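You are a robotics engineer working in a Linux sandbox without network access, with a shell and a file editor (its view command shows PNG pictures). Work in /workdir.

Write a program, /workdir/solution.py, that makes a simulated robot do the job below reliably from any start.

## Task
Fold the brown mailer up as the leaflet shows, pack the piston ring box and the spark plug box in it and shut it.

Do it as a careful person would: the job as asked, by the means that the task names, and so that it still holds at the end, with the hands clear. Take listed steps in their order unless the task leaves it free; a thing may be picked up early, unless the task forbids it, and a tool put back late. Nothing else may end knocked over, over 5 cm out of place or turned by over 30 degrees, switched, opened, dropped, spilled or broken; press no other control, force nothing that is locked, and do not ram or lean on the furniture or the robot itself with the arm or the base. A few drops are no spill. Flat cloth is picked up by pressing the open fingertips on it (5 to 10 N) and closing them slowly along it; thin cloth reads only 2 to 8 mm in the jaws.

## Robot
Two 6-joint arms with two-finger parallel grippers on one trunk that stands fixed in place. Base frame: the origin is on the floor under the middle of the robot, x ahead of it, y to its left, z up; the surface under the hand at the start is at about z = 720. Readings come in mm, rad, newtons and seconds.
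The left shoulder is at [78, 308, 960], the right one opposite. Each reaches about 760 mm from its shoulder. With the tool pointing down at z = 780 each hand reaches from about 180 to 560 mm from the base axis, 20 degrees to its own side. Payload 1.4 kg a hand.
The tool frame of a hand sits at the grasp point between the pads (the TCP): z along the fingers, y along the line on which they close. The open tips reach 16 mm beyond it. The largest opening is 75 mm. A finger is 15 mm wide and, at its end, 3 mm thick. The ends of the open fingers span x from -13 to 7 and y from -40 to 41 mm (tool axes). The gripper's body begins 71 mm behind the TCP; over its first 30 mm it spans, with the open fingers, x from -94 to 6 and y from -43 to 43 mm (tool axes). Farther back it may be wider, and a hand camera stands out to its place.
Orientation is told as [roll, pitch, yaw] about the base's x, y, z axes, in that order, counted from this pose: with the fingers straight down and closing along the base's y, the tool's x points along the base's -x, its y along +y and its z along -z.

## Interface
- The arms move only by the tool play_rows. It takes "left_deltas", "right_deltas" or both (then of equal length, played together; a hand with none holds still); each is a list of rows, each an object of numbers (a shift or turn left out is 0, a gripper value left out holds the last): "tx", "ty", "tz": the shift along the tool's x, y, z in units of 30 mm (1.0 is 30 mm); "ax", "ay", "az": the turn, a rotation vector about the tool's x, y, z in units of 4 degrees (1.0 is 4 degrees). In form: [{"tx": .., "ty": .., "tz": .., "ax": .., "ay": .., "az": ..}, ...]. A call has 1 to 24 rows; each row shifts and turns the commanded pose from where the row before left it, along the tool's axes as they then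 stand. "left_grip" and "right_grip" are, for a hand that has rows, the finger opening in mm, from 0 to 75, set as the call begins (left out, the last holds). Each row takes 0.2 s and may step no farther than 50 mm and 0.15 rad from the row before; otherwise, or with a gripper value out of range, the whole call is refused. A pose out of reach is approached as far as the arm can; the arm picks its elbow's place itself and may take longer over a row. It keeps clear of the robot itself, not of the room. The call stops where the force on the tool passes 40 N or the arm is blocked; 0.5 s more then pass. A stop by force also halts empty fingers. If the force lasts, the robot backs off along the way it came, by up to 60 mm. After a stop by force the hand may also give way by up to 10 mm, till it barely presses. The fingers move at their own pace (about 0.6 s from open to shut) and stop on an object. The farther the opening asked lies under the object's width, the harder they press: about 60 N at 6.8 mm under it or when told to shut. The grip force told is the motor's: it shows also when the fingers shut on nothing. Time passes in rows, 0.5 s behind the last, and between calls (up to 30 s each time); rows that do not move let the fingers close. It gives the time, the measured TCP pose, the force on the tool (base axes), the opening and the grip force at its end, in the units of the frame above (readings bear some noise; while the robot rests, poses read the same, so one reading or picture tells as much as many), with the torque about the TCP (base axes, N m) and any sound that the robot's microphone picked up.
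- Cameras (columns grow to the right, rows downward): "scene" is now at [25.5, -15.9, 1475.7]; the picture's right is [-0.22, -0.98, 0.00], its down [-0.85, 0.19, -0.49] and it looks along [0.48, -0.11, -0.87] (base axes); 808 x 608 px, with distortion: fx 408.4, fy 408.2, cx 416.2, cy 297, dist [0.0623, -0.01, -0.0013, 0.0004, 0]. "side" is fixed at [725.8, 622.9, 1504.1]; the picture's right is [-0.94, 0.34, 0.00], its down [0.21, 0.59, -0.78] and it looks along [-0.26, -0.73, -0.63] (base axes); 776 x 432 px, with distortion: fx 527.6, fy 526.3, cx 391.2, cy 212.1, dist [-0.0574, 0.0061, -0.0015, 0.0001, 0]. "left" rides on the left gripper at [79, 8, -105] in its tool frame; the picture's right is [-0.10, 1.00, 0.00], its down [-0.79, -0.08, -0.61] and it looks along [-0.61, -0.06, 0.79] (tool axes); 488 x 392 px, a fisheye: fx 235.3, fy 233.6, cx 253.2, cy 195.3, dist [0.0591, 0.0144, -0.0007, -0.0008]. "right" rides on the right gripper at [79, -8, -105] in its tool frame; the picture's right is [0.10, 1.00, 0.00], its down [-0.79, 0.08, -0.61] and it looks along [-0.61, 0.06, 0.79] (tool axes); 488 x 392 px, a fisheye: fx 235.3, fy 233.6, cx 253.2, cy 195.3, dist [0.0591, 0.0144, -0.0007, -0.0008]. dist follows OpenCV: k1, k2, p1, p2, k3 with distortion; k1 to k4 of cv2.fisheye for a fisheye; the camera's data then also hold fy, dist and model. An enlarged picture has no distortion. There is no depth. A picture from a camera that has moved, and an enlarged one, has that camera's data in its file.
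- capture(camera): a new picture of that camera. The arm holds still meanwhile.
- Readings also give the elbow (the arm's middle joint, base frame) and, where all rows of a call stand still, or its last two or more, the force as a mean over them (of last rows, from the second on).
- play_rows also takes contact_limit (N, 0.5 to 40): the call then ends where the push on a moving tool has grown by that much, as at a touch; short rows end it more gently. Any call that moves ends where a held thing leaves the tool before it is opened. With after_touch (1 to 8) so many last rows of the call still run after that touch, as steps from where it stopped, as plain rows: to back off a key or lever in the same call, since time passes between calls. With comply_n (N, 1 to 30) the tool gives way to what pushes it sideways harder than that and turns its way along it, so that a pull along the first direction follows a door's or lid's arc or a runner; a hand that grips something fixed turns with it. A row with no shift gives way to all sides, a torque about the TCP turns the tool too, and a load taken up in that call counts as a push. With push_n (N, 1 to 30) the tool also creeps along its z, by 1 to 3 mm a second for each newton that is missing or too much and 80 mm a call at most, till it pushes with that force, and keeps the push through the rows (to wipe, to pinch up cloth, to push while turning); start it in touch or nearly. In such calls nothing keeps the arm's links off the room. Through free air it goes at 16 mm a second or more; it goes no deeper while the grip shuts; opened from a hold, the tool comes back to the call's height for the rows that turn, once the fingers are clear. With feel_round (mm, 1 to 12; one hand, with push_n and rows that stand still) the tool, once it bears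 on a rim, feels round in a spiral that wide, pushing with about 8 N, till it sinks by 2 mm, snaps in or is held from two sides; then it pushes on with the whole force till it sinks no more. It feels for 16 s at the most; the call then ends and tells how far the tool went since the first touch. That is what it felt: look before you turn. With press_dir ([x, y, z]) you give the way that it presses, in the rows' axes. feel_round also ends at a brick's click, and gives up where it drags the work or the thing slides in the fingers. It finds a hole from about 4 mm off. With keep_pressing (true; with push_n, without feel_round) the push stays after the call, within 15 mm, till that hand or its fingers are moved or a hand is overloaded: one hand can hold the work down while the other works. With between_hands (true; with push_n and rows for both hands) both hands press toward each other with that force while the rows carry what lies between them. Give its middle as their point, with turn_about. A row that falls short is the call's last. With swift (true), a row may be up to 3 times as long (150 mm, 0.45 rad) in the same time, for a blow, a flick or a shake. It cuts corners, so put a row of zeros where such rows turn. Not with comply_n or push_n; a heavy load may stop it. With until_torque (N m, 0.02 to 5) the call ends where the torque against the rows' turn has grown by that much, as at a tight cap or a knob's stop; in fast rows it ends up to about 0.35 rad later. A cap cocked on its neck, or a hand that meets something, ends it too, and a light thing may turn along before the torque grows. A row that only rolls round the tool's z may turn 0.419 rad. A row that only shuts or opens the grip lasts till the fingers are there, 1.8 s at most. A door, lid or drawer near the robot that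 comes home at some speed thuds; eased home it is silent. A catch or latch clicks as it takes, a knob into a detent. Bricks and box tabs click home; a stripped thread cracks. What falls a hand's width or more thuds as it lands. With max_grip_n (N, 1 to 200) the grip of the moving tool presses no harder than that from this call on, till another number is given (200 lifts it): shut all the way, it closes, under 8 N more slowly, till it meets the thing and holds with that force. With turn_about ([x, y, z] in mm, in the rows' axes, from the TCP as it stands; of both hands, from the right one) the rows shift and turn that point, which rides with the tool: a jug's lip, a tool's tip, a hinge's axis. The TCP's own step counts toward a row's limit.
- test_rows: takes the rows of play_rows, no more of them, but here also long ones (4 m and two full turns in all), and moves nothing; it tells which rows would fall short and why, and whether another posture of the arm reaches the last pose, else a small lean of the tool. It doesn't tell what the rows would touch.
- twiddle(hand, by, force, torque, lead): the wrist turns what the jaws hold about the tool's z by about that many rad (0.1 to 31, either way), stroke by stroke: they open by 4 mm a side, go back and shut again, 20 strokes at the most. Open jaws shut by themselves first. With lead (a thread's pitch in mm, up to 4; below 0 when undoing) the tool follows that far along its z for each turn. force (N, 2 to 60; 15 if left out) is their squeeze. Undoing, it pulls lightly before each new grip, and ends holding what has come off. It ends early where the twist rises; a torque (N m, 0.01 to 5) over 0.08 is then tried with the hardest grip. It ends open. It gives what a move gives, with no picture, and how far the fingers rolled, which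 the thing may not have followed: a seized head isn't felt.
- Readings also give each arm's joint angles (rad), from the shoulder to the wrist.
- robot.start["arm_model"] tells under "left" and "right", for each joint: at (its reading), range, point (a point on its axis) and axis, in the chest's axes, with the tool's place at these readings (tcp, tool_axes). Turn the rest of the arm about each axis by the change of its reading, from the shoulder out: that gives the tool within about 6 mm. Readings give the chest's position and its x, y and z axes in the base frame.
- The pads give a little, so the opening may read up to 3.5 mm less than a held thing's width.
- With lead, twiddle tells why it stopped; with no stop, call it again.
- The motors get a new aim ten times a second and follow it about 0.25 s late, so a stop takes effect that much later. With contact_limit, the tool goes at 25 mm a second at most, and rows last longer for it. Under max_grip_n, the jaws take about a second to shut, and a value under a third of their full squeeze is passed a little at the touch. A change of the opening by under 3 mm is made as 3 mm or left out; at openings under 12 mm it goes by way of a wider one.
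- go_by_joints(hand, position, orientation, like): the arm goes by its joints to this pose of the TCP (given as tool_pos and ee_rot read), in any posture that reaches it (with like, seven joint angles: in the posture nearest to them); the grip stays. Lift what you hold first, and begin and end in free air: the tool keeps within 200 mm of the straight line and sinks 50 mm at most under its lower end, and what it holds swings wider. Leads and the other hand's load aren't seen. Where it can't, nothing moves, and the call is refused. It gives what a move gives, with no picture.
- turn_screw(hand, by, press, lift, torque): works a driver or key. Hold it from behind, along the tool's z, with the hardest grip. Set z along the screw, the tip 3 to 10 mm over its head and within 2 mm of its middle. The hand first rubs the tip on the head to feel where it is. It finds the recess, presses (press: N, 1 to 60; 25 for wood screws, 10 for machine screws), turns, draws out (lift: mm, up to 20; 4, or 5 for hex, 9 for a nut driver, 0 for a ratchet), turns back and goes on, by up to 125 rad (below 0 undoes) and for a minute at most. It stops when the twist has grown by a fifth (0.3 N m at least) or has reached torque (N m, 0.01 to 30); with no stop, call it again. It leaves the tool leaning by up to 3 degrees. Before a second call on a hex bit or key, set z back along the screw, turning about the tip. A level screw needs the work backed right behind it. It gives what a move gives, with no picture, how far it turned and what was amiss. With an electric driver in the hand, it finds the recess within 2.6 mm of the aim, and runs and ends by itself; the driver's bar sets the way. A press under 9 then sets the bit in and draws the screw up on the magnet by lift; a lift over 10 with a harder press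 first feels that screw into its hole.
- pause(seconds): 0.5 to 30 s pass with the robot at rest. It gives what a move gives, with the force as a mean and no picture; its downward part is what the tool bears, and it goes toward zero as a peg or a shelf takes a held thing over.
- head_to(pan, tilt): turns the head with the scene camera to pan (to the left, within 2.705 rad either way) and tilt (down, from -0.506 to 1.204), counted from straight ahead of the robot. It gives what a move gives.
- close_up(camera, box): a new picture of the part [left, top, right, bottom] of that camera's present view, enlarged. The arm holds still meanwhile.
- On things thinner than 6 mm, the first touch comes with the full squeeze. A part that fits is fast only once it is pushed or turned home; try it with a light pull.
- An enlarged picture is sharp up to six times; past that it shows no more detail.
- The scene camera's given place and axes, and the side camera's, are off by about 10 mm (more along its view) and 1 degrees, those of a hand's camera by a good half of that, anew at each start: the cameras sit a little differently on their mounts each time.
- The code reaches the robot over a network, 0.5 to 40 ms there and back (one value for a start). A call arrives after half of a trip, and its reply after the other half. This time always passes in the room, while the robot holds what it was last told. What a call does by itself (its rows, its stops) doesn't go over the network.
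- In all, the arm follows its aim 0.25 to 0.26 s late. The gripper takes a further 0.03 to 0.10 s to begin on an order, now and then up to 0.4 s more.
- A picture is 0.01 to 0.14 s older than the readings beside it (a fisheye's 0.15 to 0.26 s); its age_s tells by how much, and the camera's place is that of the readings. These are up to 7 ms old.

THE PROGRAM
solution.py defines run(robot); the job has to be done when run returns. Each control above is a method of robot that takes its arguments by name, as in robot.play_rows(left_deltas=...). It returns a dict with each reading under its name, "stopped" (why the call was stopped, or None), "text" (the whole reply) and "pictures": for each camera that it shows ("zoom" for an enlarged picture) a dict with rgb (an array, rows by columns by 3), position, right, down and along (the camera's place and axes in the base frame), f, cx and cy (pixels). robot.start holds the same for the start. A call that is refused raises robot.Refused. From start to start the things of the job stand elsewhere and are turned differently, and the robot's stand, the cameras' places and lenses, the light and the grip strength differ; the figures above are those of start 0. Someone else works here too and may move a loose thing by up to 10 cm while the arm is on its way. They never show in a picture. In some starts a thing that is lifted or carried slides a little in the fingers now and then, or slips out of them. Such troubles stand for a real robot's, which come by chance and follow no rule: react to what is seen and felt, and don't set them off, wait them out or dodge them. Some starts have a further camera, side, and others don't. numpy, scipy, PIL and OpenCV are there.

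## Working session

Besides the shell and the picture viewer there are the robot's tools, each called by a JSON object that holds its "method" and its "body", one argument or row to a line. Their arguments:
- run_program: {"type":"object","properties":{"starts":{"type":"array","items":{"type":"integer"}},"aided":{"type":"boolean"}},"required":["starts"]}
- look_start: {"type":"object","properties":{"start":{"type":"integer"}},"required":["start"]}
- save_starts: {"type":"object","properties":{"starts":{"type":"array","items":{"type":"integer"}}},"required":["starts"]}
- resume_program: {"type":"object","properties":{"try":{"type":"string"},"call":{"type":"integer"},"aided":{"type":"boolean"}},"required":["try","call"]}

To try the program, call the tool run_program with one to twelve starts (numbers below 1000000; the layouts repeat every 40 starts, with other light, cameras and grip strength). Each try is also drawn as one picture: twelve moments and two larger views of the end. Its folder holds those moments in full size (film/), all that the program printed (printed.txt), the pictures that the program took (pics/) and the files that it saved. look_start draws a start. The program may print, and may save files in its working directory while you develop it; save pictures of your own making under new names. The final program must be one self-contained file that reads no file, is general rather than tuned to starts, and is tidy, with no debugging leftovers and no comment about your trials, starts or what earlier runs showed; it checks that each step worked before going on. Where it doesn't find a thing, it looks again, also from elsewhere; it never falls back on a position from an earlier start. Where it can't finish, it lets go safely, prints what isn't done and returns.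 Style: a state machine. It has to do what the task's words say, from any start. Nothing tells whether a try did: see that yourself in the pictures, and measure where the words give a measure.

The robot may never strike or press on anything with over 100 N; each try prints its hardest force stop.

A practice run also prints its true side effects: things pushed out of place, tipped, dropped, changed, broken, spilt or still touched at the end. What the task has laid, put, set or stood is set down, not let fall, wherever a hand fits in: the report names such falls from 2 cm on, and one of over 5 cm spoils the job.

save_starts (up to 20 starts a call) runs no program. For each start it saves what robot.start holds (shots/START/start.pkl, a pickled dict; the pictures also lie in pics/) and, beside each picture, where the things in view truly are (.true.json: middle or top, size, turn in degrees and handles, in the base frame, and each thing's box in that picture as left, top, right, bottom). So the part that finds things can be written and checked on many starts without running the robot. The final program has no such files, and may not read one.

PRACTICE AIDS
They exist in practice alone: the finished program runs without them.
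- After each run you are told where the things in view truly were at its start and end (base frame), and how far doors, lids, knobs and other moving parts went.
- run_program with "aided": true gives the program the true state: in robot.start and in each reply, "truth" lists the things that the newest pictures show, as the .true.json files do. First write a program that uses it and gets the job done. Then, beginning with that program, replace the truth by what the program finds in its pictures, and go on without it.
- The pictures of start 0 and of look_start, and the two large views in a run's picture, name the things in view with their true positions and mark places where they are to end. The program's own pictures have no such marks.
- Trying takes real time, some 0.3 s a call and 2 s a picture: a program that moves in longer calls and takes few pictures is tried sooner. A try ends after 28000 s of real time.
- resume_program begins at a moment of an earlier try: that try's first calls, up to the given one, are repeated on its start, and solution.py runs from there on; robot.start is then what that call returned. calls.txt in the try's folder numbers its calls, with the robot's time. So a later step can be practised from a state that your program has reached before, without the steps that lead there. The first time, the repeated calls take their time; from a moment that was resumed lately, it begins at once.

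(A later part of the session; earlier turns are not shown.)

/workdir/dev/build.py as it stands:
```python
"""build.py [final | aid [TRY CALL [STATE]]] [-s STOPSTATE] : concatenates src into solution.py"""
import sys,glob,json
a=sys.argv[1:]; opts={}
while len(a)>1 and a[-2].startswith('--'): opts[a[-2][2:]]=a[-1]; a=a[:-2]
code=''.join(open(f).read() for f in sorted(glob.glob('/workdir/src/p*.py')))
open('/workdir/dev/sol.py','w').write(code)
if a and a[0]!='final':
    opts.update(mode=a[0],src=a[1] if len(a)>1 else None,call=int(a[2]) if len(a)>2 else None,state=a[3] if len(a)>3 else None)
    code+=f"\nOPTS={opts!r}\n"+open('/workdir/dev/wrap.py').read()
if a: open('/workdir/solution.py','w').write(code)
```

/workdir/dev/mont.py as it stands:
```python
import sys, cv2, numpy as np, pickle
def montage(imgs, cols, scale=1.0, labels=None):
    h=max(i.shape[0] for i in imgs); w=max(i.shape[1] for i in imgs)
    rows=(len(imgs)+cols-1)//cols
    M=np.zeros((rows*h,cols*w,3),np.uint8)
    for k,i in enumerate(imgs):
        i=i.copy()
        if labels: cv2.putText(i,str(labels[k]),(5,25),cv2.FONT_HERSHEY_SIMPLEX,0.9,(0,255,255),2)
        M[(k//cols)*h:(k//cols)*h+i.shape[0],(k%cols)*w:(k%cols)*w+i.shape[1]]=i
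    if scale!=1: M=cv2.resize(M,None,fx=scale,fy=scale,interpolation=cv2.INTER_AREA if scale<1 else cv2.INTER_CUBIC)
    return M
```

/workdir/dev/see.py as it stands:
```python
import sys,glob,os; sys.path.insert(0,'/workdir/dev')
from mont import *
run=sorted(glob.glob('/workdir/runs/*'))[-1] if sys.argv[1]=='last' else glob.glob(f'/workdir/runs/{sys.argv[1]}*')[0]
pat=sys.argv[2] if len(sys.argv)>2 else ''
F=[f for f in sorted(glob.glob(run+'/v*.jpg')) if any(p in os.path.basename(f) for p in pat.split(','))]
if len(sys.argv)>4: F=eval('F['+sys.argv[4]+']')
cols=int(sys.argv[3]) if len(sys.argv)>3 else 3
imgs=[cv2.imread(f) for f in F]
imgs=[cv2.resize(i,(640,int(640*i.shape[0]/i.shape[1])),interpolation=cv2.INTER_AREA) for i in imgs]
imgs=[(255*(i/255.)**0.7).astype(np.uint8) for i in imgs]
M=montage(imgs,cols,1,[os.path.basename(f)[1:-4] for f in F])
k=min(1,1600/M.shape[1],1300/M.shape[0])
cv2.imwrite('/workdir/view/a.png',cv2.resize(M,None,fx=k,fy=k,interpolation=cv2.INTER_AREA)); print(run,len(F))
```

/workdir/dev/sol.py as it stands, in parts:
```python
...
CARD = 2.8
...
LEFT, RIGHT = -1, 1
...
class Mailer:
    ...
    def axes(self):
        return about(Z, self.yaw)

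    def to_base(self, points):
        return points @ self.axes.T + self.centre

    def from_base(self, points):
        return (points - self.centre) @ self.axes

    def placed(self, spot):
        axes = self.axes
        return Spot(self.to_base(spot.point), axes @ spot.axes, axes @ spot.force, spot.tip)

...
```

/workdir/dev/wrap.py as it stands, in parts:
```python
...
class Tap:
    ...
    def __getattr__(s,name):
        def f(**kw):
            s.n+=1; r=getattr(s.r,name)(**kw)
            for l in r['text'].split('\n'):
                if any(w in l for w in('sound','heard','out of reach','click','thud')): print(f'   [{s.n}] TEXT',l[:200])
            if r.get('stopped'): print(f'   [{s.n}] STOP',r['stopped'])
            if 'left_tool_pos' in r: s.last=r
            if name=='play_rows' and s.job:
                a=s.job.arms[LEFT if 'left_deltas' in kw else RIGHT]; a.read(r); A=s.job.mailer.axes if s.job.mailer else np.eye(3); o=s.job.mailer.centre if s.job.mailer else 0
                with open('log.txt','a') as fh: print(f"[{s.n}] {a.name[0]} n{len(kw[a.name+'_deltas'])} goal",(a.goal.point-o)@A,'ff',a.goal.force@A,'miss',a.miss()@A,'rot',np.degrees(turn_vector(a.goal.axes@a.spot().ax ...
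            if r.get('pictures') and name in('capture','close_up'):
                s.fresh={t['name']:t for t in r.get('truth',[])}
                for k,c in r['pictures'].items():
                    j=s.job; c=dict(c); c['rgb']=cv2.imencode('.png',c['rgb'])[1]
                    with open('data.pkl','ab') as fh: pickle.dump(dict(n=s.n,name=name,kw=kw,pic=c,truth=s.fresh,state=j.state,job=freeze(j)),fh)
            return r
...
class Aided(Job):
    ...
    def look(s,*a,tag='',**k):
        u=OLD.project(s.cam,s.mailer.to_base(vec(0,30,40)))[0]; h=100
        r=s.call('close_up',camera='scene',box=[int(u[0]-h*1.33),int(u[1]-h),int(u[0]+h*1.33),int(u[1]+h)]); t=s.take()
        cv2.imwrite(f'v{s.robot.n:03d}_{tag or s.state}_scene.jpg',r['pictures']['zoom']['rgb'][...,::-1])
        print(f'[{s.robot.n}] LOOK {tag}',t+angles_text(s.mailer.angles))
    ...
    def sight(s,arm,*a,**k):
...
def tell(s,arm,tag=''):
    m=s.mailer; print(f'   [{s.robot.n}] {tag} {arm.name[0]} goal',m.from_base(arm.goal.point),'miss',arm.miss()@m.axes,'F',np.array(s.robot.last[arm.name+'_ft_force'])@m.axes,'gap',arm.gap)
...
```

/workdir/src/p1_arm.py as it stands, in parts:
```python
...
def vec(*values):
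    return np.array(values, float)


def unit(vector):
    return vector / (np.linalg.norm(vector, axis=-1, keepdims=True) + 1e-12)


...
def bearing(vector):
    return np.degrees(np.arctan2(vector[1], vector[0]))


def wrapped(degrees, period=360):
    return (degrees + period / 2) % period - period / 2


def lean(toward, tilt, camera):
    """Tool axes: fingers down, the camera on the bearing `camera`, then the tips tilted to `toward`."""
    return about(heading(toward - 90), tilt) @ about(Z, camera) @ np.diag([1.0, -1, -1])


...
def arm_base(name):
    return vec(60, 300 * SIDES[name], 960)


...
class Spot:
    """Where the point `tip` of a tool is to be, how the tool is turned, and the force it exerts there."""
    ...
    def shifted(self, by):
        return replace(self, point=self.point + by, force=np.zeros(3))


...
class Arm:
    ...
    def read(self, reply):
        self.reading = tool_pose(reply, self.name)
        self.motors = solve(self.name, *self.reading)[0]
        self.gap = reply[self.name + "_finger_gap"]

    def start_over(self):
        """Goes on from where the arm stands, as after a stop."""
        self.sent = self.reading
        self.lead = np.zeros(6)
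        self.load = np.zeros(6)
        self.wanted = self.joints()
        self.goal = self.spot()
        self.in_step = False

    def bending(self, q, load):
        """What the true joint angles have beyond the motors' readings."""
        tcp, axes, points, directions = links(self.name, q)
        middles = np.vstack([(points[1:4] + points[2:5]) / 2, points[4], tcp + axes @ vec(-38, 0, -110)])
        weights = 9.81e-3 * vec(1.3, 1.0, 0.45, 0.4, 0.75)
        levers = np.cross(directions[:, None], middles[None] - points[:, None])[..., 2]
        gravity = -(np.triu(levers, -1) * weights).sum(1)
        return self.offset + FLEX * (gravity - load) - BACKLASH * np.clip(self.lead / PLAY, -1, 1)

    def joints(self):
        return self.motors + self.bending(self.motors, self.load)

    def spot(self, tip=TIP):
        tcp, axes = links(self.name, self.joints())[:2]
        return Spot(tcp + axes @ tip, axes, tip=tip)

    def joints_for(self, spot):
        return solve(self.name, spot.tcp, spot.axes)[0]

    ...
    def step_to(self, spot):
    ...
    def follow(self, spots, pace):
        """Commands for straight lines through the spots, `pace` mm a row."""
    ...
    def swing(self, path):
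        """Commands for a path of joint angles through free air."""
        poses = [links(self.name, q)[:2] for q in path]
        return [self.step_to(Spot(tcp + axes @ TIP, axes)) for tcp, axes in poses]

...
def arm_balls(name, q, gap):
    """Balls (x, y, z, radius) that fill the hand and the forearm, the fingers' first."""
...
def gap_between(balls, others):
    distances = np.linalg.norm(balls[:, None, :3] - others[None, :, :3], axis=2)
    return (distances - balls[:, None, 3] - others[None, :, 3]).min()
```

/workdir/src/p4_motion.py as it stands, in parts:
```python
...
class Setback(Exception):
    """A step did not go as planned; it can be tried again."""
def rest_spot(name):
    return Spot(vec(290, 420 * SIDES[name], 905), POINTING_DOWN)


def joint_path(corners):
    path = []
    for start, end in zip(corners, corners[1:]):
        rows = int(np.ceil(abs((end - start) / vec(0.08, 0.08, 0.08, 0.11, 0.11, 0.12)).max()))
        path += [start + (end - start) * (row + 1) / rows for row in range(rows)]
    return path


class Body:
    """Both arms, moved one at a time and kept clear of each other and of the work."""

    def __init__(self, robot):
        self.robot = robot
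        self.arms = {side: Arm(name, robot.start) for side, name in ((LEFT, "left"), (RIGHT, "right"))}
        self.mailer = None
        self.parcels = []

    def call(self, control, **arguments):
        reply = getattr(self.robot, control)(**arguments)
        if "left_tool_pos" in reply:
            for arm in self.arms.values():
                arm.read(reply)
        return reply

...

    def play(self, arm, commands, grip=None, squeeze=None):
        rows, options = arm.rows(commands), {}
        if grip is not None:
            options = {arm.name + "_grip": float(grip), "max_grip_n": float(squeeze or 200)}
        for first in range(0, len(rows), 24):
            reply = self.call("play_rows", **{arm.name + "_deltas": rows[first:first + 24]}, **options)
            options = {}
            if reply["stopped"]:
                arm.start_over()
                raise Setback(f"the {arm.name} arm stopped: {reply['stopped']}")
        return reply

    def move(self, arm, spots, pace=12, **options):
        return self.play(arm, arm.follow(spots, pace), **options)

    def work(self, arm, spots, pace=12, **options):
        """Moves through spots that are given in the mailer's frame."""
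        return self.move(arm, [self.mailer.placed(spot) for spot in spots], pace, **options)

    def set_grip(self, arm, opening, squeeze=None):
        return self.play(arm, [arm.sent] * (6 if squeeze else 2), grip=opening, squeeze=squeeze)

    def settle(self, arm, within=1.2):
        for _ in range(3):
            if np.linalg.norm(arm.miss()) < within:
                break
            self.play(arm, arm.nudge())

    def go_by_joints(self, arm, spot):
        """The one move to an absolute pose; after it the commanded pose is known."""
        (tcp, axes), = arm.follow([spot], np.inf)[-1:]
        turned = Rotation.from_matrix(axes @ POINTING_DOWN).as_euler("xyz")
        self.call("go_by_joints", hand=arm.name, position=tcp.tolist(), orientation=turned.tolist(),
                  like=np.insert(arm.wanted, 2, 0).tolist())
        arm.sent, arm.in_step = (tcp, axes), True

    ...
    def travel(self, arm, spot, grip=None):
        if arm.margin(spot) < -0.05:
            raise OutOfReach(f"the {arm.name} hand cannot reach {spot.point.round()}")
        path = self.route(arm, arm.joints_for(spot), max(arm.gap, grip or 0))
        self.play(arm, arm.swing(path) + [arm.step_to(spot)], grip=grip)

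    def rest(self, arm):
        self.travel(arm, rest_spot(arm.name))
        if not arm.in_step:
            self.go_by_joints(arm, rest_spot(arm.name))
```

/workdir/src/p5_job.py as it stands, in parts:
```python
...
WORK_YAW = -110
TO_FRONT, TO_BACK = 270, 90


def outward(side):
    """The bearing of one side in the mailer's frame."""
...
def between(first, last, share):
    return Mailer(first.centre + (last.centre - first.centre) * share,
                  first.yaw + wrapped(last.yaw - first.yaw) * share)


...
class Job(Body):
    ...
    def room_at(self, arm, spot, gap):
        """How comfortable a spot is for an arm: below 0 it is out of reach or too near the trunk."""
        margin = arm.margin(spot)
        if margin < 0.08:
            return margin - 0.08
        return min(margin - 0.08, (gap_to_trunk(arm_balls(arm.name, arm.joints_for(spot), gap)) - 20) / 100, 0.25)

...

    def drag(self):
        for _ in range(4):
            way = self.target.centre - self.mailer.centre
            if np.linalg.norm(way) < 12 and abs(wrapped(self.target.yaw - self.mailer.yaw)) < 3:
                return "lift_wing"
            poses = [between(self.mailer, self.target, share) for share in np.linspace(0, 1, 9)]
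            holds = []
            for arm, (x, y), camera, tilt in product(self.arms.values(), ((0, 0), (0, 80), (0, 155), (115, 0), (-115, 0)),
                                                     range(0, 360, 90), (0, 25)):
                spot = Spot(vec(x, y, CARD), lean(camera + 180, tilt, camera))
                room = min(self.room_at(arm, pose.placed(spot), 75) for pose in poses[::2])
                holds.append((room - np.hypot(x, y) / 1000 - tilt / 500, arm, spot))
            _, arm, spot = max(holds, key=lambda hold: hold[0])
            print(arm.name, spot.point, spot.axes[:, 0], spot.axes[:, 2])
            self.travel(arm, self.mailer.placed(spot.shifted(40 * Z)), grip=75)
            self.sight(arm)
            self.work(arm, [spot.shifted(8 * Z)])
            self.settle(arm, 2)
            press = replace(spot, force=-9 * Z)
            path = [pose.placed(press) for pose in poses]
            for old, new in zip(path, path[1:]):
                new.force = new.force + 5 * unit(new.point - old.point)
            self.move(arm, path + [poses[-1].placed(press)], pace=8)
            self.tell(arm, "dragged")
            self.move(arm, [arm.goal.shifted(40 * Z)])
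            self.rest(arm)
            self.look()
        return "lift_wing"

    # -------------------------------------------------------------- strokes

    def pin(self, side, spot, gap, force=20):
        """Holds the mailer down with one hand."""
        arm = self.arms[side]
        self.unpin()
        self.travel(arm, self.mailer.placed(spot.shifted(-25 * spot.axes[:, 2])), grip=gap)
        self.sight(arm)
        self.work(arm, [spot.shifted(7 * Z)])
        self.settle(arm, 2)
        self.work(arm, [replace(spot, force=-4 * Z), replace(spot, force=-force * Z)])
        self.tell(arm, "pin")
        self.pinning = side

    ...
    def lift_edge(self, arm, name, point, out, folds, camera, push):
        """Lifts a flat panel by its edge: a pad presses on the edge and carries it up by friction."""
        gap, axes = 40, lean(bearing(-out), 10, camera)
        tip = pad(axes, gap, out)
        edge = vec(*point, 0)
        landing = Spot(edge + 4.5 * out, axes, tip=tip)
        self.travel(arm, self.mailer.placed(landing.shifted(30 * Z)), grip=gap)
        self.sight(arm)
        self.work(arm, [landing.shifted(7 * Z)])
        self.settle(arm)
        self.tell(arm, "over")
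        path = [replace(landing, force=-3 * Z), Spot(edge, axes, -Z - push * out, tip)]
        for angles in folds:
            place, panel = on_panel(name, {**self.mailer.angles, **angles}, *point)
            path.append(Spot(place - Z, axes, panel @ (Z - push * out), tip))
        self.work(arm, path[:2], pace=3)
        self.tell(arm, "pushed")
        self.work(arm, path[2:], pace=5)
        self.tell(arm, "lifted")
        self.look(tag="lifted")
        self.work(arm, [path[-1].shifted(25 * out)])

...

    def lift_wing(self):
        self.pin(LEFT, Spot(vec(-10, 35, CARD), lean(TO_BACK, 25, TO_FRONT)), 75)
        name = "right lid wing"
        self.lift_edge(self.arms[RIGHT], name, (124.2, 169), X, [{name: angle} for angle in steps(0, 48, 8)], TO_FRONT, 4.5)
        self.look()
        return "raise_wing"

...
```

{"method": "resume_program", "body": {
  "try": "024_start5",
  "call": 32,
  "aided": true
}}

```text
start 5: the program ran to its end; ended at 116 s after 31 calls; force stops 0; side effects: none; picture: runs/025_start5/film.png
truly, at the start (base frame, mm): brown mailer middle [341.0, -71.0, 721.0], turned -121.0 degrees; piston ring box middle [530.0, 145.0, 728.0], turned -90.0 degrees; brown mailer inside top [344.0, -73.0, 723.0], turned -121.0 degrees; spark plug box middle [362.0, 154.0, 730.0], turned 167.0 degrees; brown mailer right back ear middle [353.0, -201.0, 721.0], turned to 0.0 degrees (shut 90.0, open 0.0); brown mailer right lid wing middle [426.0, -236.0, 721.0], turned to 0.0 degrees (shut 90.0, open 0.0); brown mailer back wall middle [409.0, -113.0, 721.0], turned to -0.0 degrees (shut 90.0, open 0.0); brown mailer lid middle [476.0, -154.0, 721.0], turned to -0.0 degrees (shut 90.0, open 0.0); brown mailer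 right outer wall middle [280.0, -170.0, 721.0], turned to -0.0 degrees (shut 90.0, open 0.0); brown mailer right wall top middle [263.0, -198.0, 721.0], turned to -0.0 degrees (shut 90.0, open 0.0); brown mailer right inner wall middle [247.0, -225.0, 721.0], turned to -0.0 degrees (shut 90.0, open 0.0); brown mailer tuck flap middle [540.0, -193.0, 721.0], turned to -0.0 degrees (shut 90.0, open 0.0); lapping stick middle [350.0, -370.0, 729.0], turned -127.0 degrees; brown mailer left inner wall middle [435.0, 83.0, 721.0], turned to -0.0 degrees (shut 90.0, open 0.0); brown mailer left lid wing middle [526.0, -72.0, 721.0], turned to 0.0 degrees (shut 90.0, open 0.0); brown mailer left back ear middle [462.0, -23.0, 721.0], turned to 0.0 degrees (shut 90.0, open 0.0)
truly, at the end (base frame, mm): brown mailer middle [388.0, 39.0, 722.0], turned -120.0 degrees; piston ring box middle [600.0, 366.0, 728.0], turned 7.0 degrees; brown mailer inside top [392.0, 37.0, 723.0], turned -120.0 degrees; spark plug box middle [595.0, 208.0, 730.0], turned 167.0 degrees; wire brush middle [262.0, -474.0, 740.0], turned -60.0 degrees; lapping stick middle [350.0, -370.0, 729.0], turned -127.0 degrees; piston middle [417.0, -530.0, 743.0], turned -105.0 degrees; spark plug middle [107.0, -498.0, 728.0], turned -85.0 degrees; steel rinsing cup middle [361.0, -658.0, 758.0], turned -135.0 degrees; head nut middle [193.0, -653.0, 729.0], turned -135.0 degrees; copper washer middle [223.0, -682.0, 725.0], turned -135.0 degrees; head nut middle [175.0, -676.0, 729.0], turned -118.0 degrees; brown mailer left front ear middle [372.0, 169.0, 722.0], turned to 0.0 degrees (shut 90.0, open 0.0); leaflet middle [656.0, -408.0, 974.0], turned -134.0 degrees; copper washer middle [206.0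, -706.0, 725.0], turned -135.0 degrees; steel nut dish middle [177.0, -700.0, 732.0], turned -130.0 degrees
truly, parts that move: brown mailer right back ear turns from 90 (shut) to 0 (open) degrees: 0 at the start, 0 to 0 on the way, 0 at the end; brown mailer right lid wing turns from 90 (shut) to 0 (open) degrees: 0 at the start, 0 to 0 on the way, 0 at the end; brown mailer back wall turns from 90 (shut) to 0 (open) degrees: -0 at the start, -0 to -0 on the way, 0 at the end; brown mailer lid turns from 90 (shut) to 0 (open) degrees: -0 at the start, -0 to -0 on the way, -0 at the end; brown mailer right outer wall turns from 90 (shut) to 0 (open) degrees: -0 at the start, -0 to 0.1 on the way, 0 at the end; brown mailer right wall top turns from 90 (shut) to 0 (open) degrees: -0 at the start, -0 to -0 on the way, 0 at the end; brown mailer right inner wall turns from 90 (shut) to 0 (open) degrees: -0 at the start, -0 to -0 on the way, 0 at the end; brown mailer tuck flap turns from 90 (shut) to 0 (open) degrees: -0 at the start, -0 to -0 on the way, -0 at the end
== [32] drag
left [0.  0.  2.8] [-1.  0.  0.] [ 0.  0. -1.]
[34] SIGHT l corr [ 4.7 -0.5 -3.4] inl 190 / 217
   [38] dragged l goal [-119.4  -16.9    2.8] miss [-4. -3. -2.] F [-0.   1.4  8.6] gap 74.8
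[41] LOOK  box 372,-1,1 -121 t0 | 
left [0.  0.  2.8] [-1.  0.  0.] [ 0.  0. -1.]
[43] SIGHT l corr [0.3 1.3 0.9] inl 208 / 244
   [45] dragged l goal [-43.4  -7.4   2.8] miss [-3.3 -2.4 -2.6] F [-0.8  0.2 10.1] gap 74.9
[48] LOOK  box 387,27,1 -121 t0 | 
left [0.  0.  2.8] [-1.  0.  0.] [ 0.  0. -1.]
[50] SIGHT l corr [-0.2  0.4  0.6] inl 209 / 250
   [52] dragged l goal [-11.7  -5.8   2.8] miss [-7.5 -4.8 -4.8] F [ 1.6 -3.6 11.3] gap 74.9
[55] LOOK  box 388,33,1 -120 t0 | 
left [0.  0.  2.8] [-1.  0.  0.] [ 0.  0. -1.]
[57] SIGHT l corr [-0.1 -0.5  0.2] inl 201 / 243
   [60] dragged l goal [-6.1 -3.5  2.8] miss [-8.5 -7.2 -4.7] F [ 1.5 -2.2 11.4] gap 74.9
[63] LOOK  box 388,39,1 -120 t0 | 
== [63] stop before lift_wing
```

```bash
cd /workdir; cat $(ls -d runs/* | tail -1)/log.txt | cut -c1-230
```

```text
[33] l n21 goal [ 0.   0.  42.8] ff [0. 0. 0.] miss [-6.6 -0.8  1.2] rot [-0.2  0.8  0.4] F [-1.4 -4.2  0.8] g 75.0 | lead [ 0.4  1.  -0.8 -0.7 -0.5 -1. ] lack [-0.4 -0.4  0.5  0.3  0.6 -0.1]
[35] l n3 goal [ 0.   0.  10.8] ff [0. 0. 0.] miss [-5.5  3.1  1.8] rot [0.1 0.8 0.8] F [ 0.4 -1.5  1.7] g 75.0 | lead [ 0.4  1.   0.8 -0.7 -0.5 -1. ] lack [-0.5  0.3 -0.9  0.9  0.7  0.3]
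[36] l n1 goal [ 0.   0.  10.8] ff [0. 0. 0.] miss [0.8 1.5 3.2] rot [ 0.4 -0.1 -0.1] F [ 1.   0.8 -0.9] g 75.0 | lead [-0.4  1.3 -0.8  0.7  0.5  1. ] lack [ 0.  -0.4  0.  -0.   0.1 -0.1]
[37] l n1 goal [ 0.   0.  10.8] ff [0. 0. 0.] miss [ 0.8 -1.1  1.4] rot [ 0.2 -0.2 -0.3] F [-0.4 -2.2 -0.8] g 75.0 | lead [-0.4 -1.  -0.8  0.7  0.5  1. ] lack [ 0.1 -0.7  1.  -0.6 -0.1 -0.1]
[38] l n22 goal [-119.4  -16.9    2.8] ff [ 0.  0. -9.] miss [-4. -3. -2.] rot [-1.1  0.3  1.1] F [-0.   1.4  8.6] g 74.8 | lead [-0.4 -1.   0.8 -0.7  0.5 -1. ] lack [-0.5  0.7 -0.8  1.2  0.   0.6]
[39] l n4 goal [-119.4  -16.9   42.8] ff [0. 0. 0.] miss [-0.4 -1.4 -1.4] rot [-0.1 -0.   0.5] F [-0.1  0.6 -1.8] g 75.0 | lead [-0.4 -1.  -0.8  0.7  0.5 -1. ] lack [-0.1  0.   0.3 -0.2 -0.   0.4]
[40] l n19 goal [-394.6 -296.6  185. ] ff [0. 0. 0.] miss [ 0.4 -0.1  0.8] rot [ 0.5 -0.2  0.1] F [-0.3  1.5  0.1] g 75.0 | lead [-0.4 -1.   0.8  0.7  0.5  1. ] lack [-0.3 -0.3  0.   0.1 -0.5 -0.2]
[42] l n19 goal [ 0.   0.  42.8] ff [0. 0. 0.] miss [-3.  -2.7 -0.4] rot [-0.7 -0.   0.2] F [ 0.   0.  -0.1] g 75.0 | lead [ 0.4  1.  -0.8 -0.7  0.5 -1. ] lack [-0.4 -0.   0.2  0.5 -0.2 -0.1]
[44] l n3 goal [ 0.   0.  10.8] ff [0. 0. 0.] miss [-1.3  1.   1.1] rot [-0.1 -0.1  0.4] F [-1.4 -1.3  1.6] g 75.0 | lead [ 0.4  1.   0.8 -0.7  0.5 -1. ] lack [-0.3  0.1 -0.4  0.4 -0.1  0.1]
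[45] l n15 goal [-43.4  -7.4   2.8] ff [ 0.  0. -9.] miss [-3.3 -2.4 -2.6] rot [-1.   0.4  0.1] F [-0.8  0.2 10.1] g 74.9 | lead [-0.4 -1.   0.8 -0.7  0.5  1. ] lack [-0.3  0.8 -0.7  1.   0.2 -0.2]
[46] l n4 goal [-43.4  -7.4  42.8] ff [0. 0. 0.] miss [-1.8 -2.1 -0.3] rot [-0.1  0.1 -0.3] F [ 0.4  4.1 -2. ] g 75.0 | lead [-0.4 -1.  -0.8  0.7  0.5  1. ] lack [-0.1 -0.4  0.8 -0.3  0.  -0.4]
[47] l n18 goal [-318.6 -287.1  185. ] ff [0. 0. 0.] miss [-1.6  1.3  1.8] rot [ 0.5 -0.2 -0.2] F [-1.   1.4  0.4] g 75.0 | lead [-0.4 -1.   0.8  0.7  0.5  1. ] lack [-0.2  0.2 -0.7  0.4 -0.5 -0.5]
[49] l n20 goal [ 0.   0.  42.8] ff [0. 0. 0.] miss [-1.6 -5.5  1.8] rot [-0.9  0.2  0.1] F [0.4 0.6 0.1] g 75.0 | lead [ 0.4  1.  -0.8 -0.7  0.5 -1. ] lack [-0.  -0.5  0.5  0.9 -0.   0.1]
[51] l n3 goal [ 0.   0.  10.8] ff [0. 0. 0.] miss [0.3 0.4 1.9] rot [ 0.  -0.   0.7] F [0.2 0.8 0. ] g 75.0 | lead [ 0.4  1.   0.8 -0.7  0.5 -1. ] lack [-0.  -0.1 -0.4  0.4 -0.   0.6]
[52] l n15 goal [-11.7  -5.8   2.8] ff [ 0.  0. -9.] miss [-7.5 -4.8 -4.8] rot [-1.1  0.7  1.3] F [ 1.6 -3.6 11.3] g 74.9 | lead [-0.4  0.3  0.8 -0.7  0.5  1. ] lack [-0.7  0.7  0.1  0.4  0.5  0.6]
[53] l n4 goal [-11.7  -5.8  42.8] ff [0. 0. 0.] miss [ 0.3 -1.7 -2. ] rot [-0.   0.  -0.3] F [ 0.2 -1.1 -2. ] g 75.0 | lead [-0.4 -1.  -0.8  0.7  0.5  1. ] lack [ 0.1 -0.1  0.7 -0.6  0.  -0.2]
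[54] l n18 goal [-286.9 -285.6  185. ] ff [0. 0. 0.] miss [-1.7  2.2  1.1] rot [ 0.5 -0.2 -0.5] F [-1.2  0.8 -0.5] g 75.0 | lead [-0.4 -1.   0.8  0.7  0.5  1. ] lack [-0.1  0.4 -0.7  0.3 -0.5 -0.6]
[56] l n19 goal [ 0.   0.  42.8] ff [0. 0. 0.] miss [-0.2 -2.   1.5] rot [-0.2  0.2 -0.2] F [-0.7 -3.8  0.9] g 75.0 | lead [ 0.4  1.  -0.8 -0.7  0.5 -1. ] lack [ 0.1 -0.4  0.4  0.2  0.1 -0.1]
[58] l n3 goal [ 0.   0.  10.8] ff [0. 0. 0.] miss [1.1 0.9 1.9] rot [ 0.1 -0.1 -0.2] F [0.5 0.7 1.4] g 75.0 | lead [ 0.4  1.   0.8 -0.7  0.5 -1. ] lack [ 0.1 -0.2 -0.2  0.2 -0.1 -0.1]
[59] l n1 goal [ 0.   0.  10.8] ff [0. 0. 0.] miss [ 0.2 -0.7  0.8] rot [ 0.5 -0.3  0. ] F [-0.4  0.  -1.4] g 75.0 | lead [ 0.4 -1.  -0.8  0.7  0.5 -1. ] lack [-0.  -0.7  1.2 -1.  -0.1  0. ]
[60] l n15 goal [-6.1 -3.5  2.8] ff [ 0.  0. -9.] miss [-8.5 -7.2 -4.7] rot [-1.2  0.5  1.6] F [ 1.5 -2.2 11.4] g 74.9 | lead [-0.4  1.  -0.8  0.7  0.5  1. ] lack [-0.8  0.3  0.9  0.1  0.2  0.7]
[61] l n4 goal [-6.1 -3.5 42.8] ff [0. 0. 0.] miss [-0.5 -2.3 -0.6] rot [-0.3  0.1 -0.3] F [-0.2  0.6 -1.4] g 75.0 | lead [-0.4 -1.  -0.8  0.7  0.5  1. ] lack [ 0.  -0.2  0.5 -0.   0.  -0.2]
[62] l n18 goal [-286.2 -278.4  185. ] ff [0. 0. 0.] miss [-1.7  1.6  0.3] rot [ 0.3 -0.2 -0.2] F [-1.8  0.9  0.4] g 75.0 | lead [-0.4 -1.   0.8  0.7  0.5  1. ] lack [-0.1  0.4 -0.5  0.1 -0.4 -0.4]
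```

```bash
cd /workdir; python3 - <<'E'
s=open('src/p4_motion.py').read()
a=s.index("    def play(self"); b=s.index("    def move(self")
s=s[:a]+'''    def play_together(self, commands, **options):
        rows = {arm.name + "_deltas": arm.rows(poses) for arm, poses in commands.items()}
        length = max(map(len, rows.values()))
        rows = {key: some + [{"tx": 0.0}] * (length - len(some)) for key, some in rows.items()}
        for first in range(0, length, 24):
            reply = self.call("play_rows", **{key: some[first:first + 24] for key, some in rows.items()}, **options)
            options = {}
            if reply["stopped"]:
                for arm in commands:
                    arm.start_over()
                raise Setback(reply["stopped"])
        return reply

    def play(self, arm, commands, grip=None, squeeze=200):
        options = {} if grip is None else {arm.name + "_grip": float(grip), "max_grip_n": float(squeeze)}
        return self.play_together({arm: commands}, **options)

'''+s[b:]
s=s.replace('''    def set_grip(self, arm, opening, squeeze=None):
        return self.play(arm, [arm.sent] * (6 if squeeze else 2), grip=opening, squeeze=squeeze)
''','''    def set_grip(self, arm, opening, squeeze=200):
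        return self.play(arm, [arm.sent] * (6 if squeeze < 200 else 2), grip=opening, squeeze=squeeze)

    def touch_down(self, arm, spot, force):
        """Sets the fingertips gently on a spot (base frame) and presses down."""
        self.move(arm, [spot.shifted(7 * Z)])
        self.settle(arm, 2.5)
        self.play(arm, arm.follow([replace(spot, force=-3 * Z)], 2.5) + arm.follow([replace(spot, force=-force * Z)], 12))
''')
s=s.replace('''        if not arm.in_step:
            self.go_by_joints(arm, rest_spot(arm.name))
''','').replace("arm.sent, arm.in_step = (tcp, axes), True","arm.sent = tcp, axes")
open('src/p4_motion.py','w').write(s)
s=open('src/p1_arm.py').read().replace("        self.in_step = False\n","")
open('src/p1_arm.py','w').write(s)
s=open('src/p5_job.py').read()
a=s.index("    def drag(self"); b=s.index("    # -------------------------------------------------------------- strokes")
s=s[:a]+'''    def drag_spots(self, arm, point, tilt, poses):
        """One fingertip on a point of the blank, for each of the blank's poses."""
        spots = []
        for pose in poses:
            place = pose.to_base(vec(*point, CARD + 6 * abs(np.sin(np.radians(tilt)))))
            away = bearing(place - arm_base(arm.name))
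            spots.append(Spot(place, lean(away, tilt, away + 180)))
        return spots

    def drag_holds(self, poses):
        """For both arms the spots from which they can slide the blank through the poses."""
        choices = []
        for arm in self.arms.values():
            holds = []
            for point in DRAG_POINTS:
                room, tilt = max((min(self.room_at(arm, spot, 0) for spot in self.drag_spots(arm, point, tilt, poses[::4]))
                                  - abs(tilt - 10) / 400, tilt) for tilt in (-20, 10, 30, 48))
                spots = self.drag_spots(arm, point, tilt, poses)
                holds.append((room, point, spots, [arm_balls(arm.name, arm.joints_for(spot), 0) for spot in spots[::4]]))
            choices.append(sorted(holds, key=lambda hold: -hold[0])[:8])

        def merit(pair):
            left, right = pair
            apart = min(gap_between(*balls) for balls in zip(left[3], right[3]))
            spread = np.linalg.norm(np.subtract(left[1], right[1]))
            return min(left[0], right[0], (apart - 30) / 100, (spread - 150) / 500) + spread / 5000

        return [hold[2] for hold in max(product(*choices), key=merit)]

    def drag(self):
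        for _ in range(4):
            way = self.target.centre - self.mailer.centre
            if np.linalg.norm(way) < 12 and abs(wrapped(self.target.yaw - self.mailer.yaw)) < 3:
                return "lift_wing"
            poses = [between(self.mailer, self.target, share) for share in np.linspace(0, 1, 21)]
            holds = dict(zip(self.arms.values(), self.drag_holds(poses)))
            for arm, spots in holds.items():
                print(arm.name, self.mailer.from_base(spots[0].point), spots[0].axes[:, 2])
                self.travel(arm, spots[0].shifted(55 * Z), grip=0)
                self.sight(arm)
            for arm, spots in holds.items():
                self.touch_down(arm, spots[0], 7)
            commands = {}
            for arm, spots in holds.items():
                pulls = [unit(new.point - old.point) * min(3.5, step) for step, (old, new) in enumerate(zip(spots, spots[1:]))]
                commands[arm] = [arm.step_to(replace(spot, force=pull - 7 * Z)) for spot, pull in zip(spots, pulls + pulls[-1:])]
            self.play_together(commands)
            for arm in holds:
                self.tell(arm, "dragged")
            self.play_together({arm: arm.follow([spots[-1], spots[-1].shifted(40 * Z)], 15) for arm, spots in holds.items()})
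            for arm in holds:
                self.rest(arm)
            self.look()
        return "lift_wing"

'''+s[b:]
s=s.replace('''TO_FRONT, TO_BACK = 270, 90
''','''TO_FRONT, TO_BACK = 270, 90
DRAG_POINTS = [(0, 0), (0, 158), (0, 232)] + [(side * x, y) for side in (LEFT, RIGHT) for x, y in
                                              ((180, 0), (115, 0), (102, -77), (102, 77), (97, 163))]
''')
s=s.replace('''        self.work(arm, [spot.shifted(7 * Z)])
        self.settle(arm, 2)
        self.work(arm, [replace(spot, force=-4 * Z), replace(spot, force=-force * Z)])
''','''        self.touch_down(arm, self.mailer.placed(spot), force)
''')
open('src/p5_job.py','w').write(s)
s=open('dev/wrap.py').read()
s=s.replace("""                a=s.job.arms[LEFT if 'left_deltas' in kw else RIGHT]; a.read(r);""","""              for a in [a for a in s.job.arms.values() if a.name+'_deltas' in kw]:
                a.read(r);""")
open('dev/wrap.py','w').write(s)
E
python3 dev/build.py aid 024 32
```

```text
(no output)
```

{"method": "resume_program", "body": {
  "try": "024_start5",
  "call": 32,
  "aided": true
}}

```text
start 5: the program crashed; ended at 193 s after 100 calls; force stops 1, the hardest at 40 N; side effects: spares mailer is still touched; picture: runs/026_start5/film.png
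truly, at the start (base frame, mm): brown mailer middle [341.0, -71.0, 721.0], turned -121.0 degrees; piston ring box middle [530.0, 145.0, 728.0], turned -90.0 degrees; brown mailer inside top [344.0, -73.0, 723.0], turned -121.0 degrees; spark plug box middle [362.0, 154.0, 730.0], turned 167.0 degrees; brown mailer right back ear middle [353.0, -201.0, 721.0], turned to 0.0 degrees (shut 90.0, open 0.0); brown mailer right lid wing middle [426.0, -236.0, 721.0], turned to 0.0 degrees (shut 90.0, open 0.0); brown mailer back wall middle [409.0, -113.0, 721.0], turned to -0.0 degrees (shut 90.0, open 0.0); brown mailer lid middle [476.0, -154.0, 721.0], turned to -0.0 degrees (shut 90.0, open 0.0); brown mailer right outer wall middle [280.0, -170.0, 721.0], turned to -0.0 degrees (shut 90.0, open 0.0); brown mailer right wall top middle [263.0, -198.0, 721.0], turned to -0.0 degrees (shut 90.0, open 0.0); brown mailer right inner wall middle [247.0, -225.0, 721.0], turned to -0.0 degrees (shut 90.0, open 0.0); brown mailer tuck flap middle [540.0, -193.0, 721.0], turned to -0.0 degrees (shut 90.0, open 0.0); lapping stick middle [350.0, -370.0, 729.0], turned -127.0 degrees; brown mailer left inner wall middle [435.0, 83.0, 721.0], turned to -0.0 degrees (shut 90.0, open 0.0); brown mailer left lid wing middle [526.0, -72.0, 721.0], turned to 0.0 degrees (shut 90.0, open 0.0); brown mailer left back ear middle [462.0, -23.0, 721.0], turned to 0.0 degrees (shut 90.0, open 0.0)
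truly, at the end (base frame, mm): brown mailer middle [386.0, 28.0, 721.0], turned -110.0 degrees; piston ring box middle [600.0, 366.0, 728.0], turned 7.0 degrees; brown mailer inside top [390.0, 27.0, 723.0], turned -110.0 degrees; spark plug box middle [595.0, 208.0, 730.0], turned 167.0 degrees; brown mailer right lid wing middle [502.0, -116.0, 722.0], turned to 0.0 degrees (shut 90.0, open 0.0); brown mailer back wall middle [461.0, 1.0, 722.0], turned to 0.0 degrees (shut 90.0, open 0.0); brown mailer right back ear middle [424.0, -97.0, 722.0], turned to 0.1 degrees (shut 90.0, open 0.0); brown mailer left back ear middle [496.0, 99.0, 722.0], turned to 0.0 degrees (shut 90.0, open 0.0); brown mailer left outer wall middle [426.0, 137.0, 722.0], turned to 0.0 degrees (shut 90.0, open 0.0); brown mailer front wall middle [311.0, 56.0, 722.0], turned to 0.0 degrees (shut 90.0, open 0.0); brown mailer lid middle [535.0, -26.0, 722.0], turned to 0.0 degrees (shut 90.0, open 0.0); brown mailer right outer wall middle [346.0, -80.0, 722.0], turned to 0.0 degrees (shut 90.0, open 0.0); brown mailer tuck flap middle [605.0, -52.0, 722.0], turned to 0.0 degrees (shut 90.0, open 0.0); brown mailer left wall top middle [437.0, 168.0, 722.0], turned to -0.1 degrees (shut 90.0, open 0.0); brown mailer left front ear middle [348.0, 153.0, 722.0], turned to 0.0 degrees (shut 90.0, open 0.0); brown mailer left lid wing middle [568.0, 64.0, 722.0], turned to 0.0 degrees (shut 90.0, open 0.0)
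truly, parts that move: brown mailer right back ear turns from 90 (shut) to 0 (open) degrees: 0 at the start, 0 to 0.1 on the way, 0.1 at the end; brown mailer right lid wing turns from 90 (shut) to 0 (open) degrees: 0 at the start, 0 to 0 on the way, 0 at the end; brown mailer back wall turns from 90 (shut) to 0 (open) degrees: -0 at the start, -0 to -0 on the way, 0 at the end; brown mailer lid turns from 90 (shut) to 0 (open) degrees: -0 at the start, -0 to -0 on the way, 0 at the end; brown mailer right outer wall turns from 90 (shut) to 0 (open) degrees: -0 at the start, -0 to -0 on the way, 0 at the end; brown mailer right wall top turns from 90 (shut) to 0 (open) degrees: -0 at the start, -0 to -0 on the way, -0 at the end; brown mailer right inner wall turns from 90 (shut) to 0 (open) degrees: -0 at the start, -0 to -0 on the way, 0 at the end; brown mailer tuck flap turns from 90 (shut) to 0 (open) degrees: -0 at the start, -0 to -0 on the way, 0 at the end
miss [ 4.  -6.4 -5.2] F [ 2.3 -3.3  0.8] gap 0.0
[105] LOOK pushed box 385,29,0 -110 t0 | 
[107] LOOK  box 385,29,0 -110 t0 | 
[109] SIGHT r corr [-0.4 -0.3  0.5] inl 187 / 196
   [116] pushed r goal [ 66.  169.   38.4] miss [ 0.2  0.1 -0.6] F [-1.4  2.1 -0.6] gap 0.0
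[117] LOOK pushed box 385,29,0 -110 t0 | 
[119] LOOK  box 385,29,0 -110 t0 | 
[121] SIGHT r corr [0.2 0.4 0.2] inl 190 / 199
   [128] pushed r goal [ 59.3 169.   36.2] miss [ 0.  -1.1  0.2] F [ 0.6 -2.6 -0.3] gap 0.0
[129] LOOK pushed box 385,29,0 -110 t0 | 
[131] LOOK  box 385,29,0 -110 t0 | 
   [132] STOP stopped in row 4 (right hand): the force on the tool passed its limit at 40 N (the readings are from after the stop); the commanded pose is now the measured one
Traceback (most recent call last):
  File "solution.py", line 935, in run
    try: job.run()
         ~~~~~~~^^
  File "solution.py", line 577, in run
    self.state = self.step()
                 ~~~~~~~~~^^
  File "solution.py", line 933, in logged
    print(f'== [{tap.n}]',s.state); return step(s)
                                           ~~~~^^^
  File "solution.py", line 580, in step
    return getattr(self, self.state)()
           ~~~~~~~~~~~~~~~~~~~~~~~~~^^
  File "solution.py", line 813, in raise_wing
    self.push_up(self.arms[RIGHT], "right lid wing", (124.2, 169), X, 85, lean(180, 30, TO_FRONT), 12, 1.5)
    ~~~~~~~~~~~~^^^^^^^^^^^^^^^^^^^^^^^^^^^^^^^^^^^^^^^^^^^^^^^^^^^^^^^^^^^^^^^^^^^^^^^^^^^^^^^^^^^^^^^^^^^
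  File "solution.py", line 790, in push_up
    self.travel(arm, self.mailer.placed(first.shifted(12 * Z + 8 * away)), grip=0)
    ~~~~~~~~~~~^^^^^^^^^^^^^^^^^^^^^^^^^^^^^^^^^^^^^^^^^^^^^^^^^^^^^^^^^^^^^^^^^^^
  File "solution.py", line 535, in travel
    self.play(arm, arm.swing(path) + [arm.step_to(spot)], grip=grip)
    ~~~~~~~~~^^^^^^^^^^^^^^^^^^^^^^^^^^^^^^^^^^^^^^^^^^^^^^^^^^^^^^^
  File "solution.py", line 461, in play
    return self.play_together({arm: commands}, **options)
           ~~~~~~~~~~~~~~~~~~^^^^^^^^^^^^^^^^^^^^^^^^^^^^
  File "solution.py", line 456, in play_together
    raise Setback(reply["stopped"])
<run_path>.Setback: stopped in row 4 (right hand): the force on the tool passed its limit at 40 N (the readings are from after the stop); the commanded pose is now the measured one
```

```bash
cd /workdir; R=$(ls -d runs/* | tail -1); head -28 $R/printed.txt | cut -c1-150; grep -E '^\[(8[0-9]|9[0-4])\]' $R/log.txt | cut -d'|' -f1; python3 dev/see.py last 'lift' 2
```

```text
== [32] drag
left [-180.    -0.     3.8] [ 0.2 -0.1 -1. ]
[34] SIGHT l corr [0.1 1.1 2.3] inl 251 / 318
right [102.   77.    3.8] [ 0.2  0.1 -1. ]
[36] SIGHT r corr [-11.2  11.1   6. ] inl 316 / 347
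   [42] dragged l goal [-296.   -51.2    3.8] miss [-9.7 -5.7 -0.9] F [4.8 2.1 7.9] gap 0.0
   [42] dragged r goal [-33.9  78.2   3.8] miss [-6.2  0.8  4.7] F [ 5.2 -1.3  4.8] gap 0.0
[46] LOOK  box 379,3,1 -112 t0 | 
left [-180.     0.     3.8] [ 0.2 -0.1 -1. ]
[48] SIGHT l corr [-2.7  3.3  0.8] inl 252 / 310
right [180.   -0.    3.8] [ 0.2  0.1 -1. ]
[50] SIGHT r corr [ 2.  -2.1 -1.6] inl 254 / 308
   [60] dragged l goal [-217.6  -11.8    3.8] miss [-8.8 -8.  -4. ] F [4.8 1.8 6.8] gap 0.0
   [60] dragged r goal [142.2   0.8   3.8] miss [6.8 0.7 2.5] F [ 4.9 -1.8  6.5] gap 0.0
[64] LOOK  box 384,25,1 -110 t0 | 
left [-180.    -0.     3.8] [ 0.2 -0.  -1. ]
[66] SIGHT l corr [ 0.5 -1.5  0.1] inl 256 / 313
right [180.    0.    3.8] [ 0.1  0.1 -1. ]
[68] SIGHT r corr [-0.6  1.8  0.7] inl 273 / 323
   [75] dragged l goal [-195.5   -1.4    3.8] miss [-12.   -5.5  -5.5] F [ 6.3  2.3 11.6] gap 0.0
   [75] dragged r goal [164.5  -1.4   3.8] miss [-10.7   5.3   2.2] F [ 4.8 -1.7  8.7] gap 0.0
[79] LOOK  box 385,29,1 -110 t0 | 
== [79] lift_wing
[81] SIGHT l corr [ 2.4  1.5 -4. ] inl 217 / 259
   [83] pin l goal [-10.   35.    2.8] miss [ -3.8  -7.9 -11.6] F [ 0.2 -1.8 26.4] gap 74.8
[85] SIGHT r corr [-4.1  5.2  9.8] inl 139 / 171
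   [89] over r goal [128.7 169.    7. ] miss [ 2.3  2.  -0.5] F [-1.3 -1.   1.7] gap 39.9
   [90] pushed r goal [124.2 169.    0. ] miss [24.9 -3.7 -5.6] F [ 3.6 -3.3  0.8] gap 40.0
[80] l n17 goal [-10.   24.4  25.5] ff [0. 0. 0.] miss [-0.7 -1.1 -1.8] rot [-0.6  0.2  0.1] F [-2.2 -0.8 -0.2] g 74.8 
[82] l n2 goal [-10.   35.    9.8] ff [0. 0. 0.] miss [-0.2  0.7  0.4] rot [-0.2  0.2  0.1] F [ 0.1 -3.2  1.4] g 74.8 
[83] l n8 goal [-10.   35.    2.8] ff [  0.   0. -20.] miss [ -3.8  -7.9 -11.6] rot [-1.6  0.6  0.6] F [ 0.2 -1.8 26.4] g 74.8 
[84] r n15 goal [128.7 169.   30. ] ff [0. 0. 0.] miss [1.8 2.1 0.6] rot [-0.1 -0.1  0.1] F [ 2.  -2.5  0.5] g 40.0 
[86] r n2 goal [128.7 169.    7. ] ff [0. 0. 0.] miss [ 0.3  2.6 -1.7] rot [0.3 0.2 0.2] F [ 0.9 -1.4  4.7] g 40.0 
[87] r n1 goal [128.7 169.    7. ] ff [0. 0. 0.] miss [ 1.   5.7 -1. ] rot [0.8 0.6 0.2] F [-1.  -2.3  2.1] g 40.0 
[88] r n1 goal [128.7 169.    7. ] ff [0. 0. 0.] miss [ 1.3  3.5 -1.5] rot [ 0.9  0.1 -0.2] F [ 1.7 -6.8  3.7] g 39.9 
[89] r n1 goal [128.7 169.    7. ] ff [0. 0. 0.] miss [ 2.3  2.  -0.5] rot [ 0.6 -0.4 -0.5] F [-1.3 -1.   1.7] g 39.9 
[90] r n7 goal [124.2 169.    0. ] ff [-4.5  0.  -1. ] miss [24.9 -3.7 -5.6] rot [-1.4 -4.4 -0.3] F [ 3.6 -3.3  0.8] g 40.0 
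[91] r n13 goal [107.7 169.   37.4] ff [-3.8  0.  -2.7] miss [21.4 -1.8  3.8] rot [-0.9 -4.1 -0.4] F [ 1.1 -2.2  0.6] g 40.0 
[93] r n3 goal [132.7 169.   37.4] ff [0. 0. 0.] miss [ 2.4 -0.4  2.6] rot [ 0.3 -0.7 -0.4] F [-2.1  2.8 -0.6] g 40.0 
/workdir/runs/026_start5 4
```

View /workdir/view/a.png

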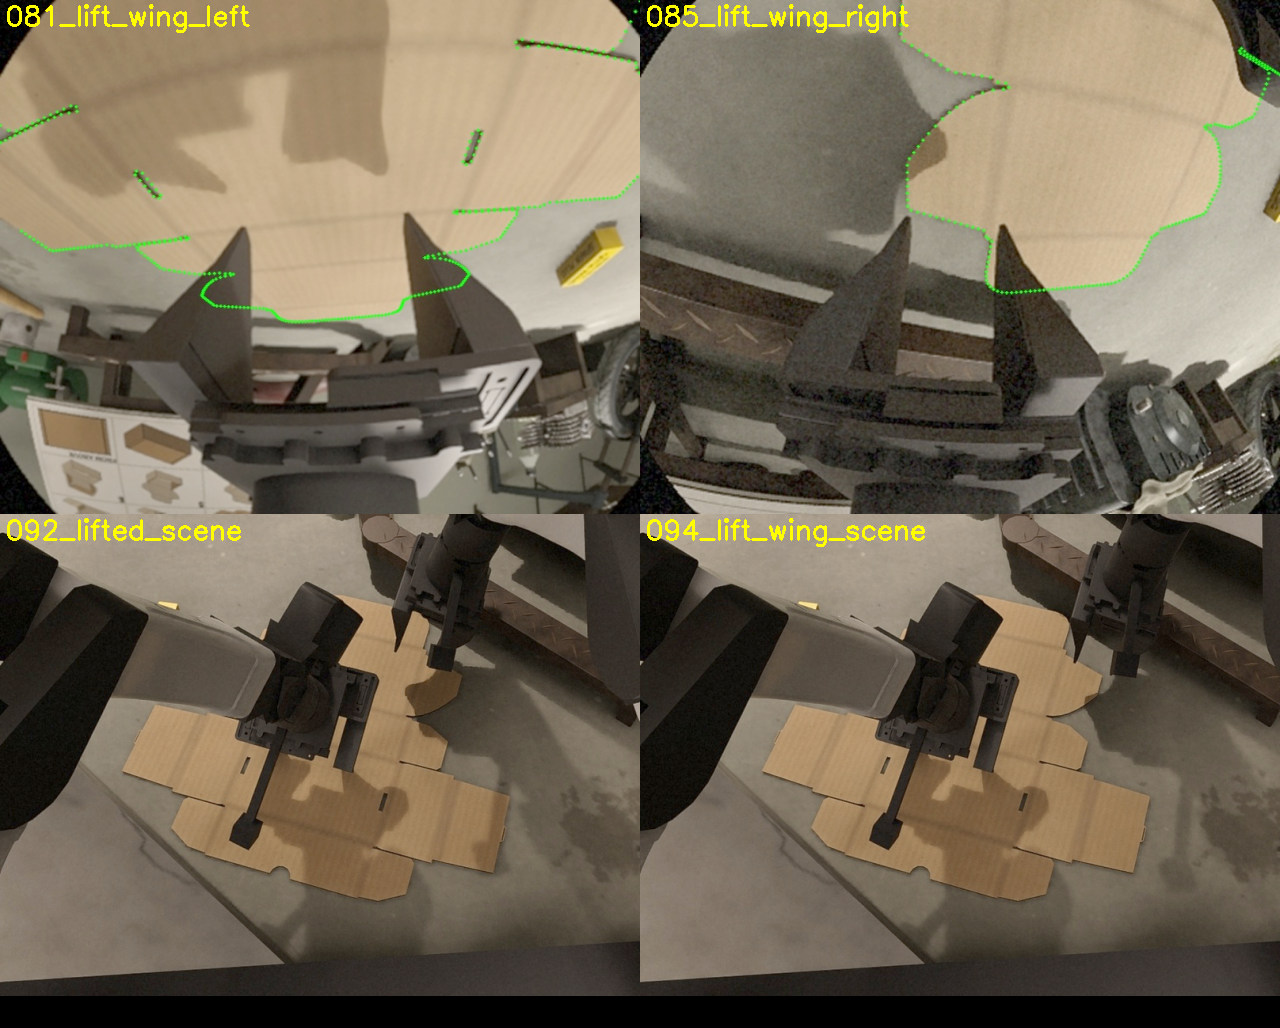

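```bash
cd /workdir; python3 - <<'E'
s=open('src/p4_motion.py').read()
a=s.index("def joint_path"); b=s.index("class Body")
s=s[:a]+'''def joint_path(corners):
    """Rows of joint angles through the corners, eased at both ends."""
    corners = np.array(corners)
    lengths = abs(np.diff(corners, axis=0) / vec(0.08, 0.08, 0.08, 0.11, 0.11, 0.12)).max(1)
    marks = np.r_[0, np.cumsum(lengths)]
    strides = np.r_[0.5, np.ones(max(0, int(np.ceil(marks[-1] - 1.6)))), 0.6, 0.35, 0.15]
    stations = np.cumsum(strides) / strides.sum() * marks[-1]
    return list(np.transpose([np.interp(stations, marks, joint) for joint in corners.T]))


'''+s[b:]
s=s.replace("self.play(arm, arm.swing(path) + [arm.step_to(spot)], grip=grip)","self.play(arm, arm.swing(path[:-1]) + [arm.step_to(spot)], grip=grip)")
open('src/p4_motion.py','w').write(s)
s=open('src/p5_job.py').read()
s=s.replace("min(3.5, step)","min(4.8, 1.5 * step)").replace("np.linalg.norm(way) < 12","np.linalg.norm(way) < 15")
s=s.replace('''        path = [replace(landing, force=-3 * Z), Spot(edge, axes, -Z - push * out, tip)]
''','''        self.work(arm, [replace(landing, force=-5 * Z)], pace=2.5)
        self.tell(arm, "landed")
        path = [Spot(edge, axes, -down * Z - push * out, tip) for down in (5, 4, 3, 2, 1)]
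''').replace('''        self.work(arm, path[:2], pace=3)
        self.tell(arm, "pushed")
        self.work(arm, path[2:], pace=5)
''','''        self.work(arm, path[:5], pace=2)
        self.tell(arm, "pushed")
        self.work(arm, path[5:], pace=5)
''')
s=s.replace('''    def lift_wing(self):
''','''    def flex(self):
        arm = self.arms[LEFT]
        spot = Spot(vec(-10, 35, CARD), lean(TO_BACK, 25, TO_FRONT))
        self.pin(LEFT, spot, 75, 3)
        for force in ((0, 0, -3), (0, 0, -12), (0, 0, -24), (5, 0, -24), (-5, 0, -24), (0, 5, -24), (0, -5, -24), (0, 0, -12), (0, 0, -3)):
            self.work(arm, [replace(spot, force=vec(*force))])
            keep = arm.offset
            self.sight(arm)
            print(force, "load", arm.load.round(2).tolist(), "true-motor", np.degrees(arm.joints() - arm.motors).round(2).tolist())
            self.tell(arm)
            arm.offset = keep
        return "lift_wing"

    def lift_wing(self):
''')
open('src/p5_job.py','w').write(s)
s=open('src/p1_arm.py').read()
s=s.replace("FLEX * (gravity - load)","FLEX * (gravity - 0.3 * load)")
open('src/p1_arm.py','w').write(s)
E
python3 dev/build.py aid 026 79 flex --stop raise_wing
```

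```text
(no output)
```

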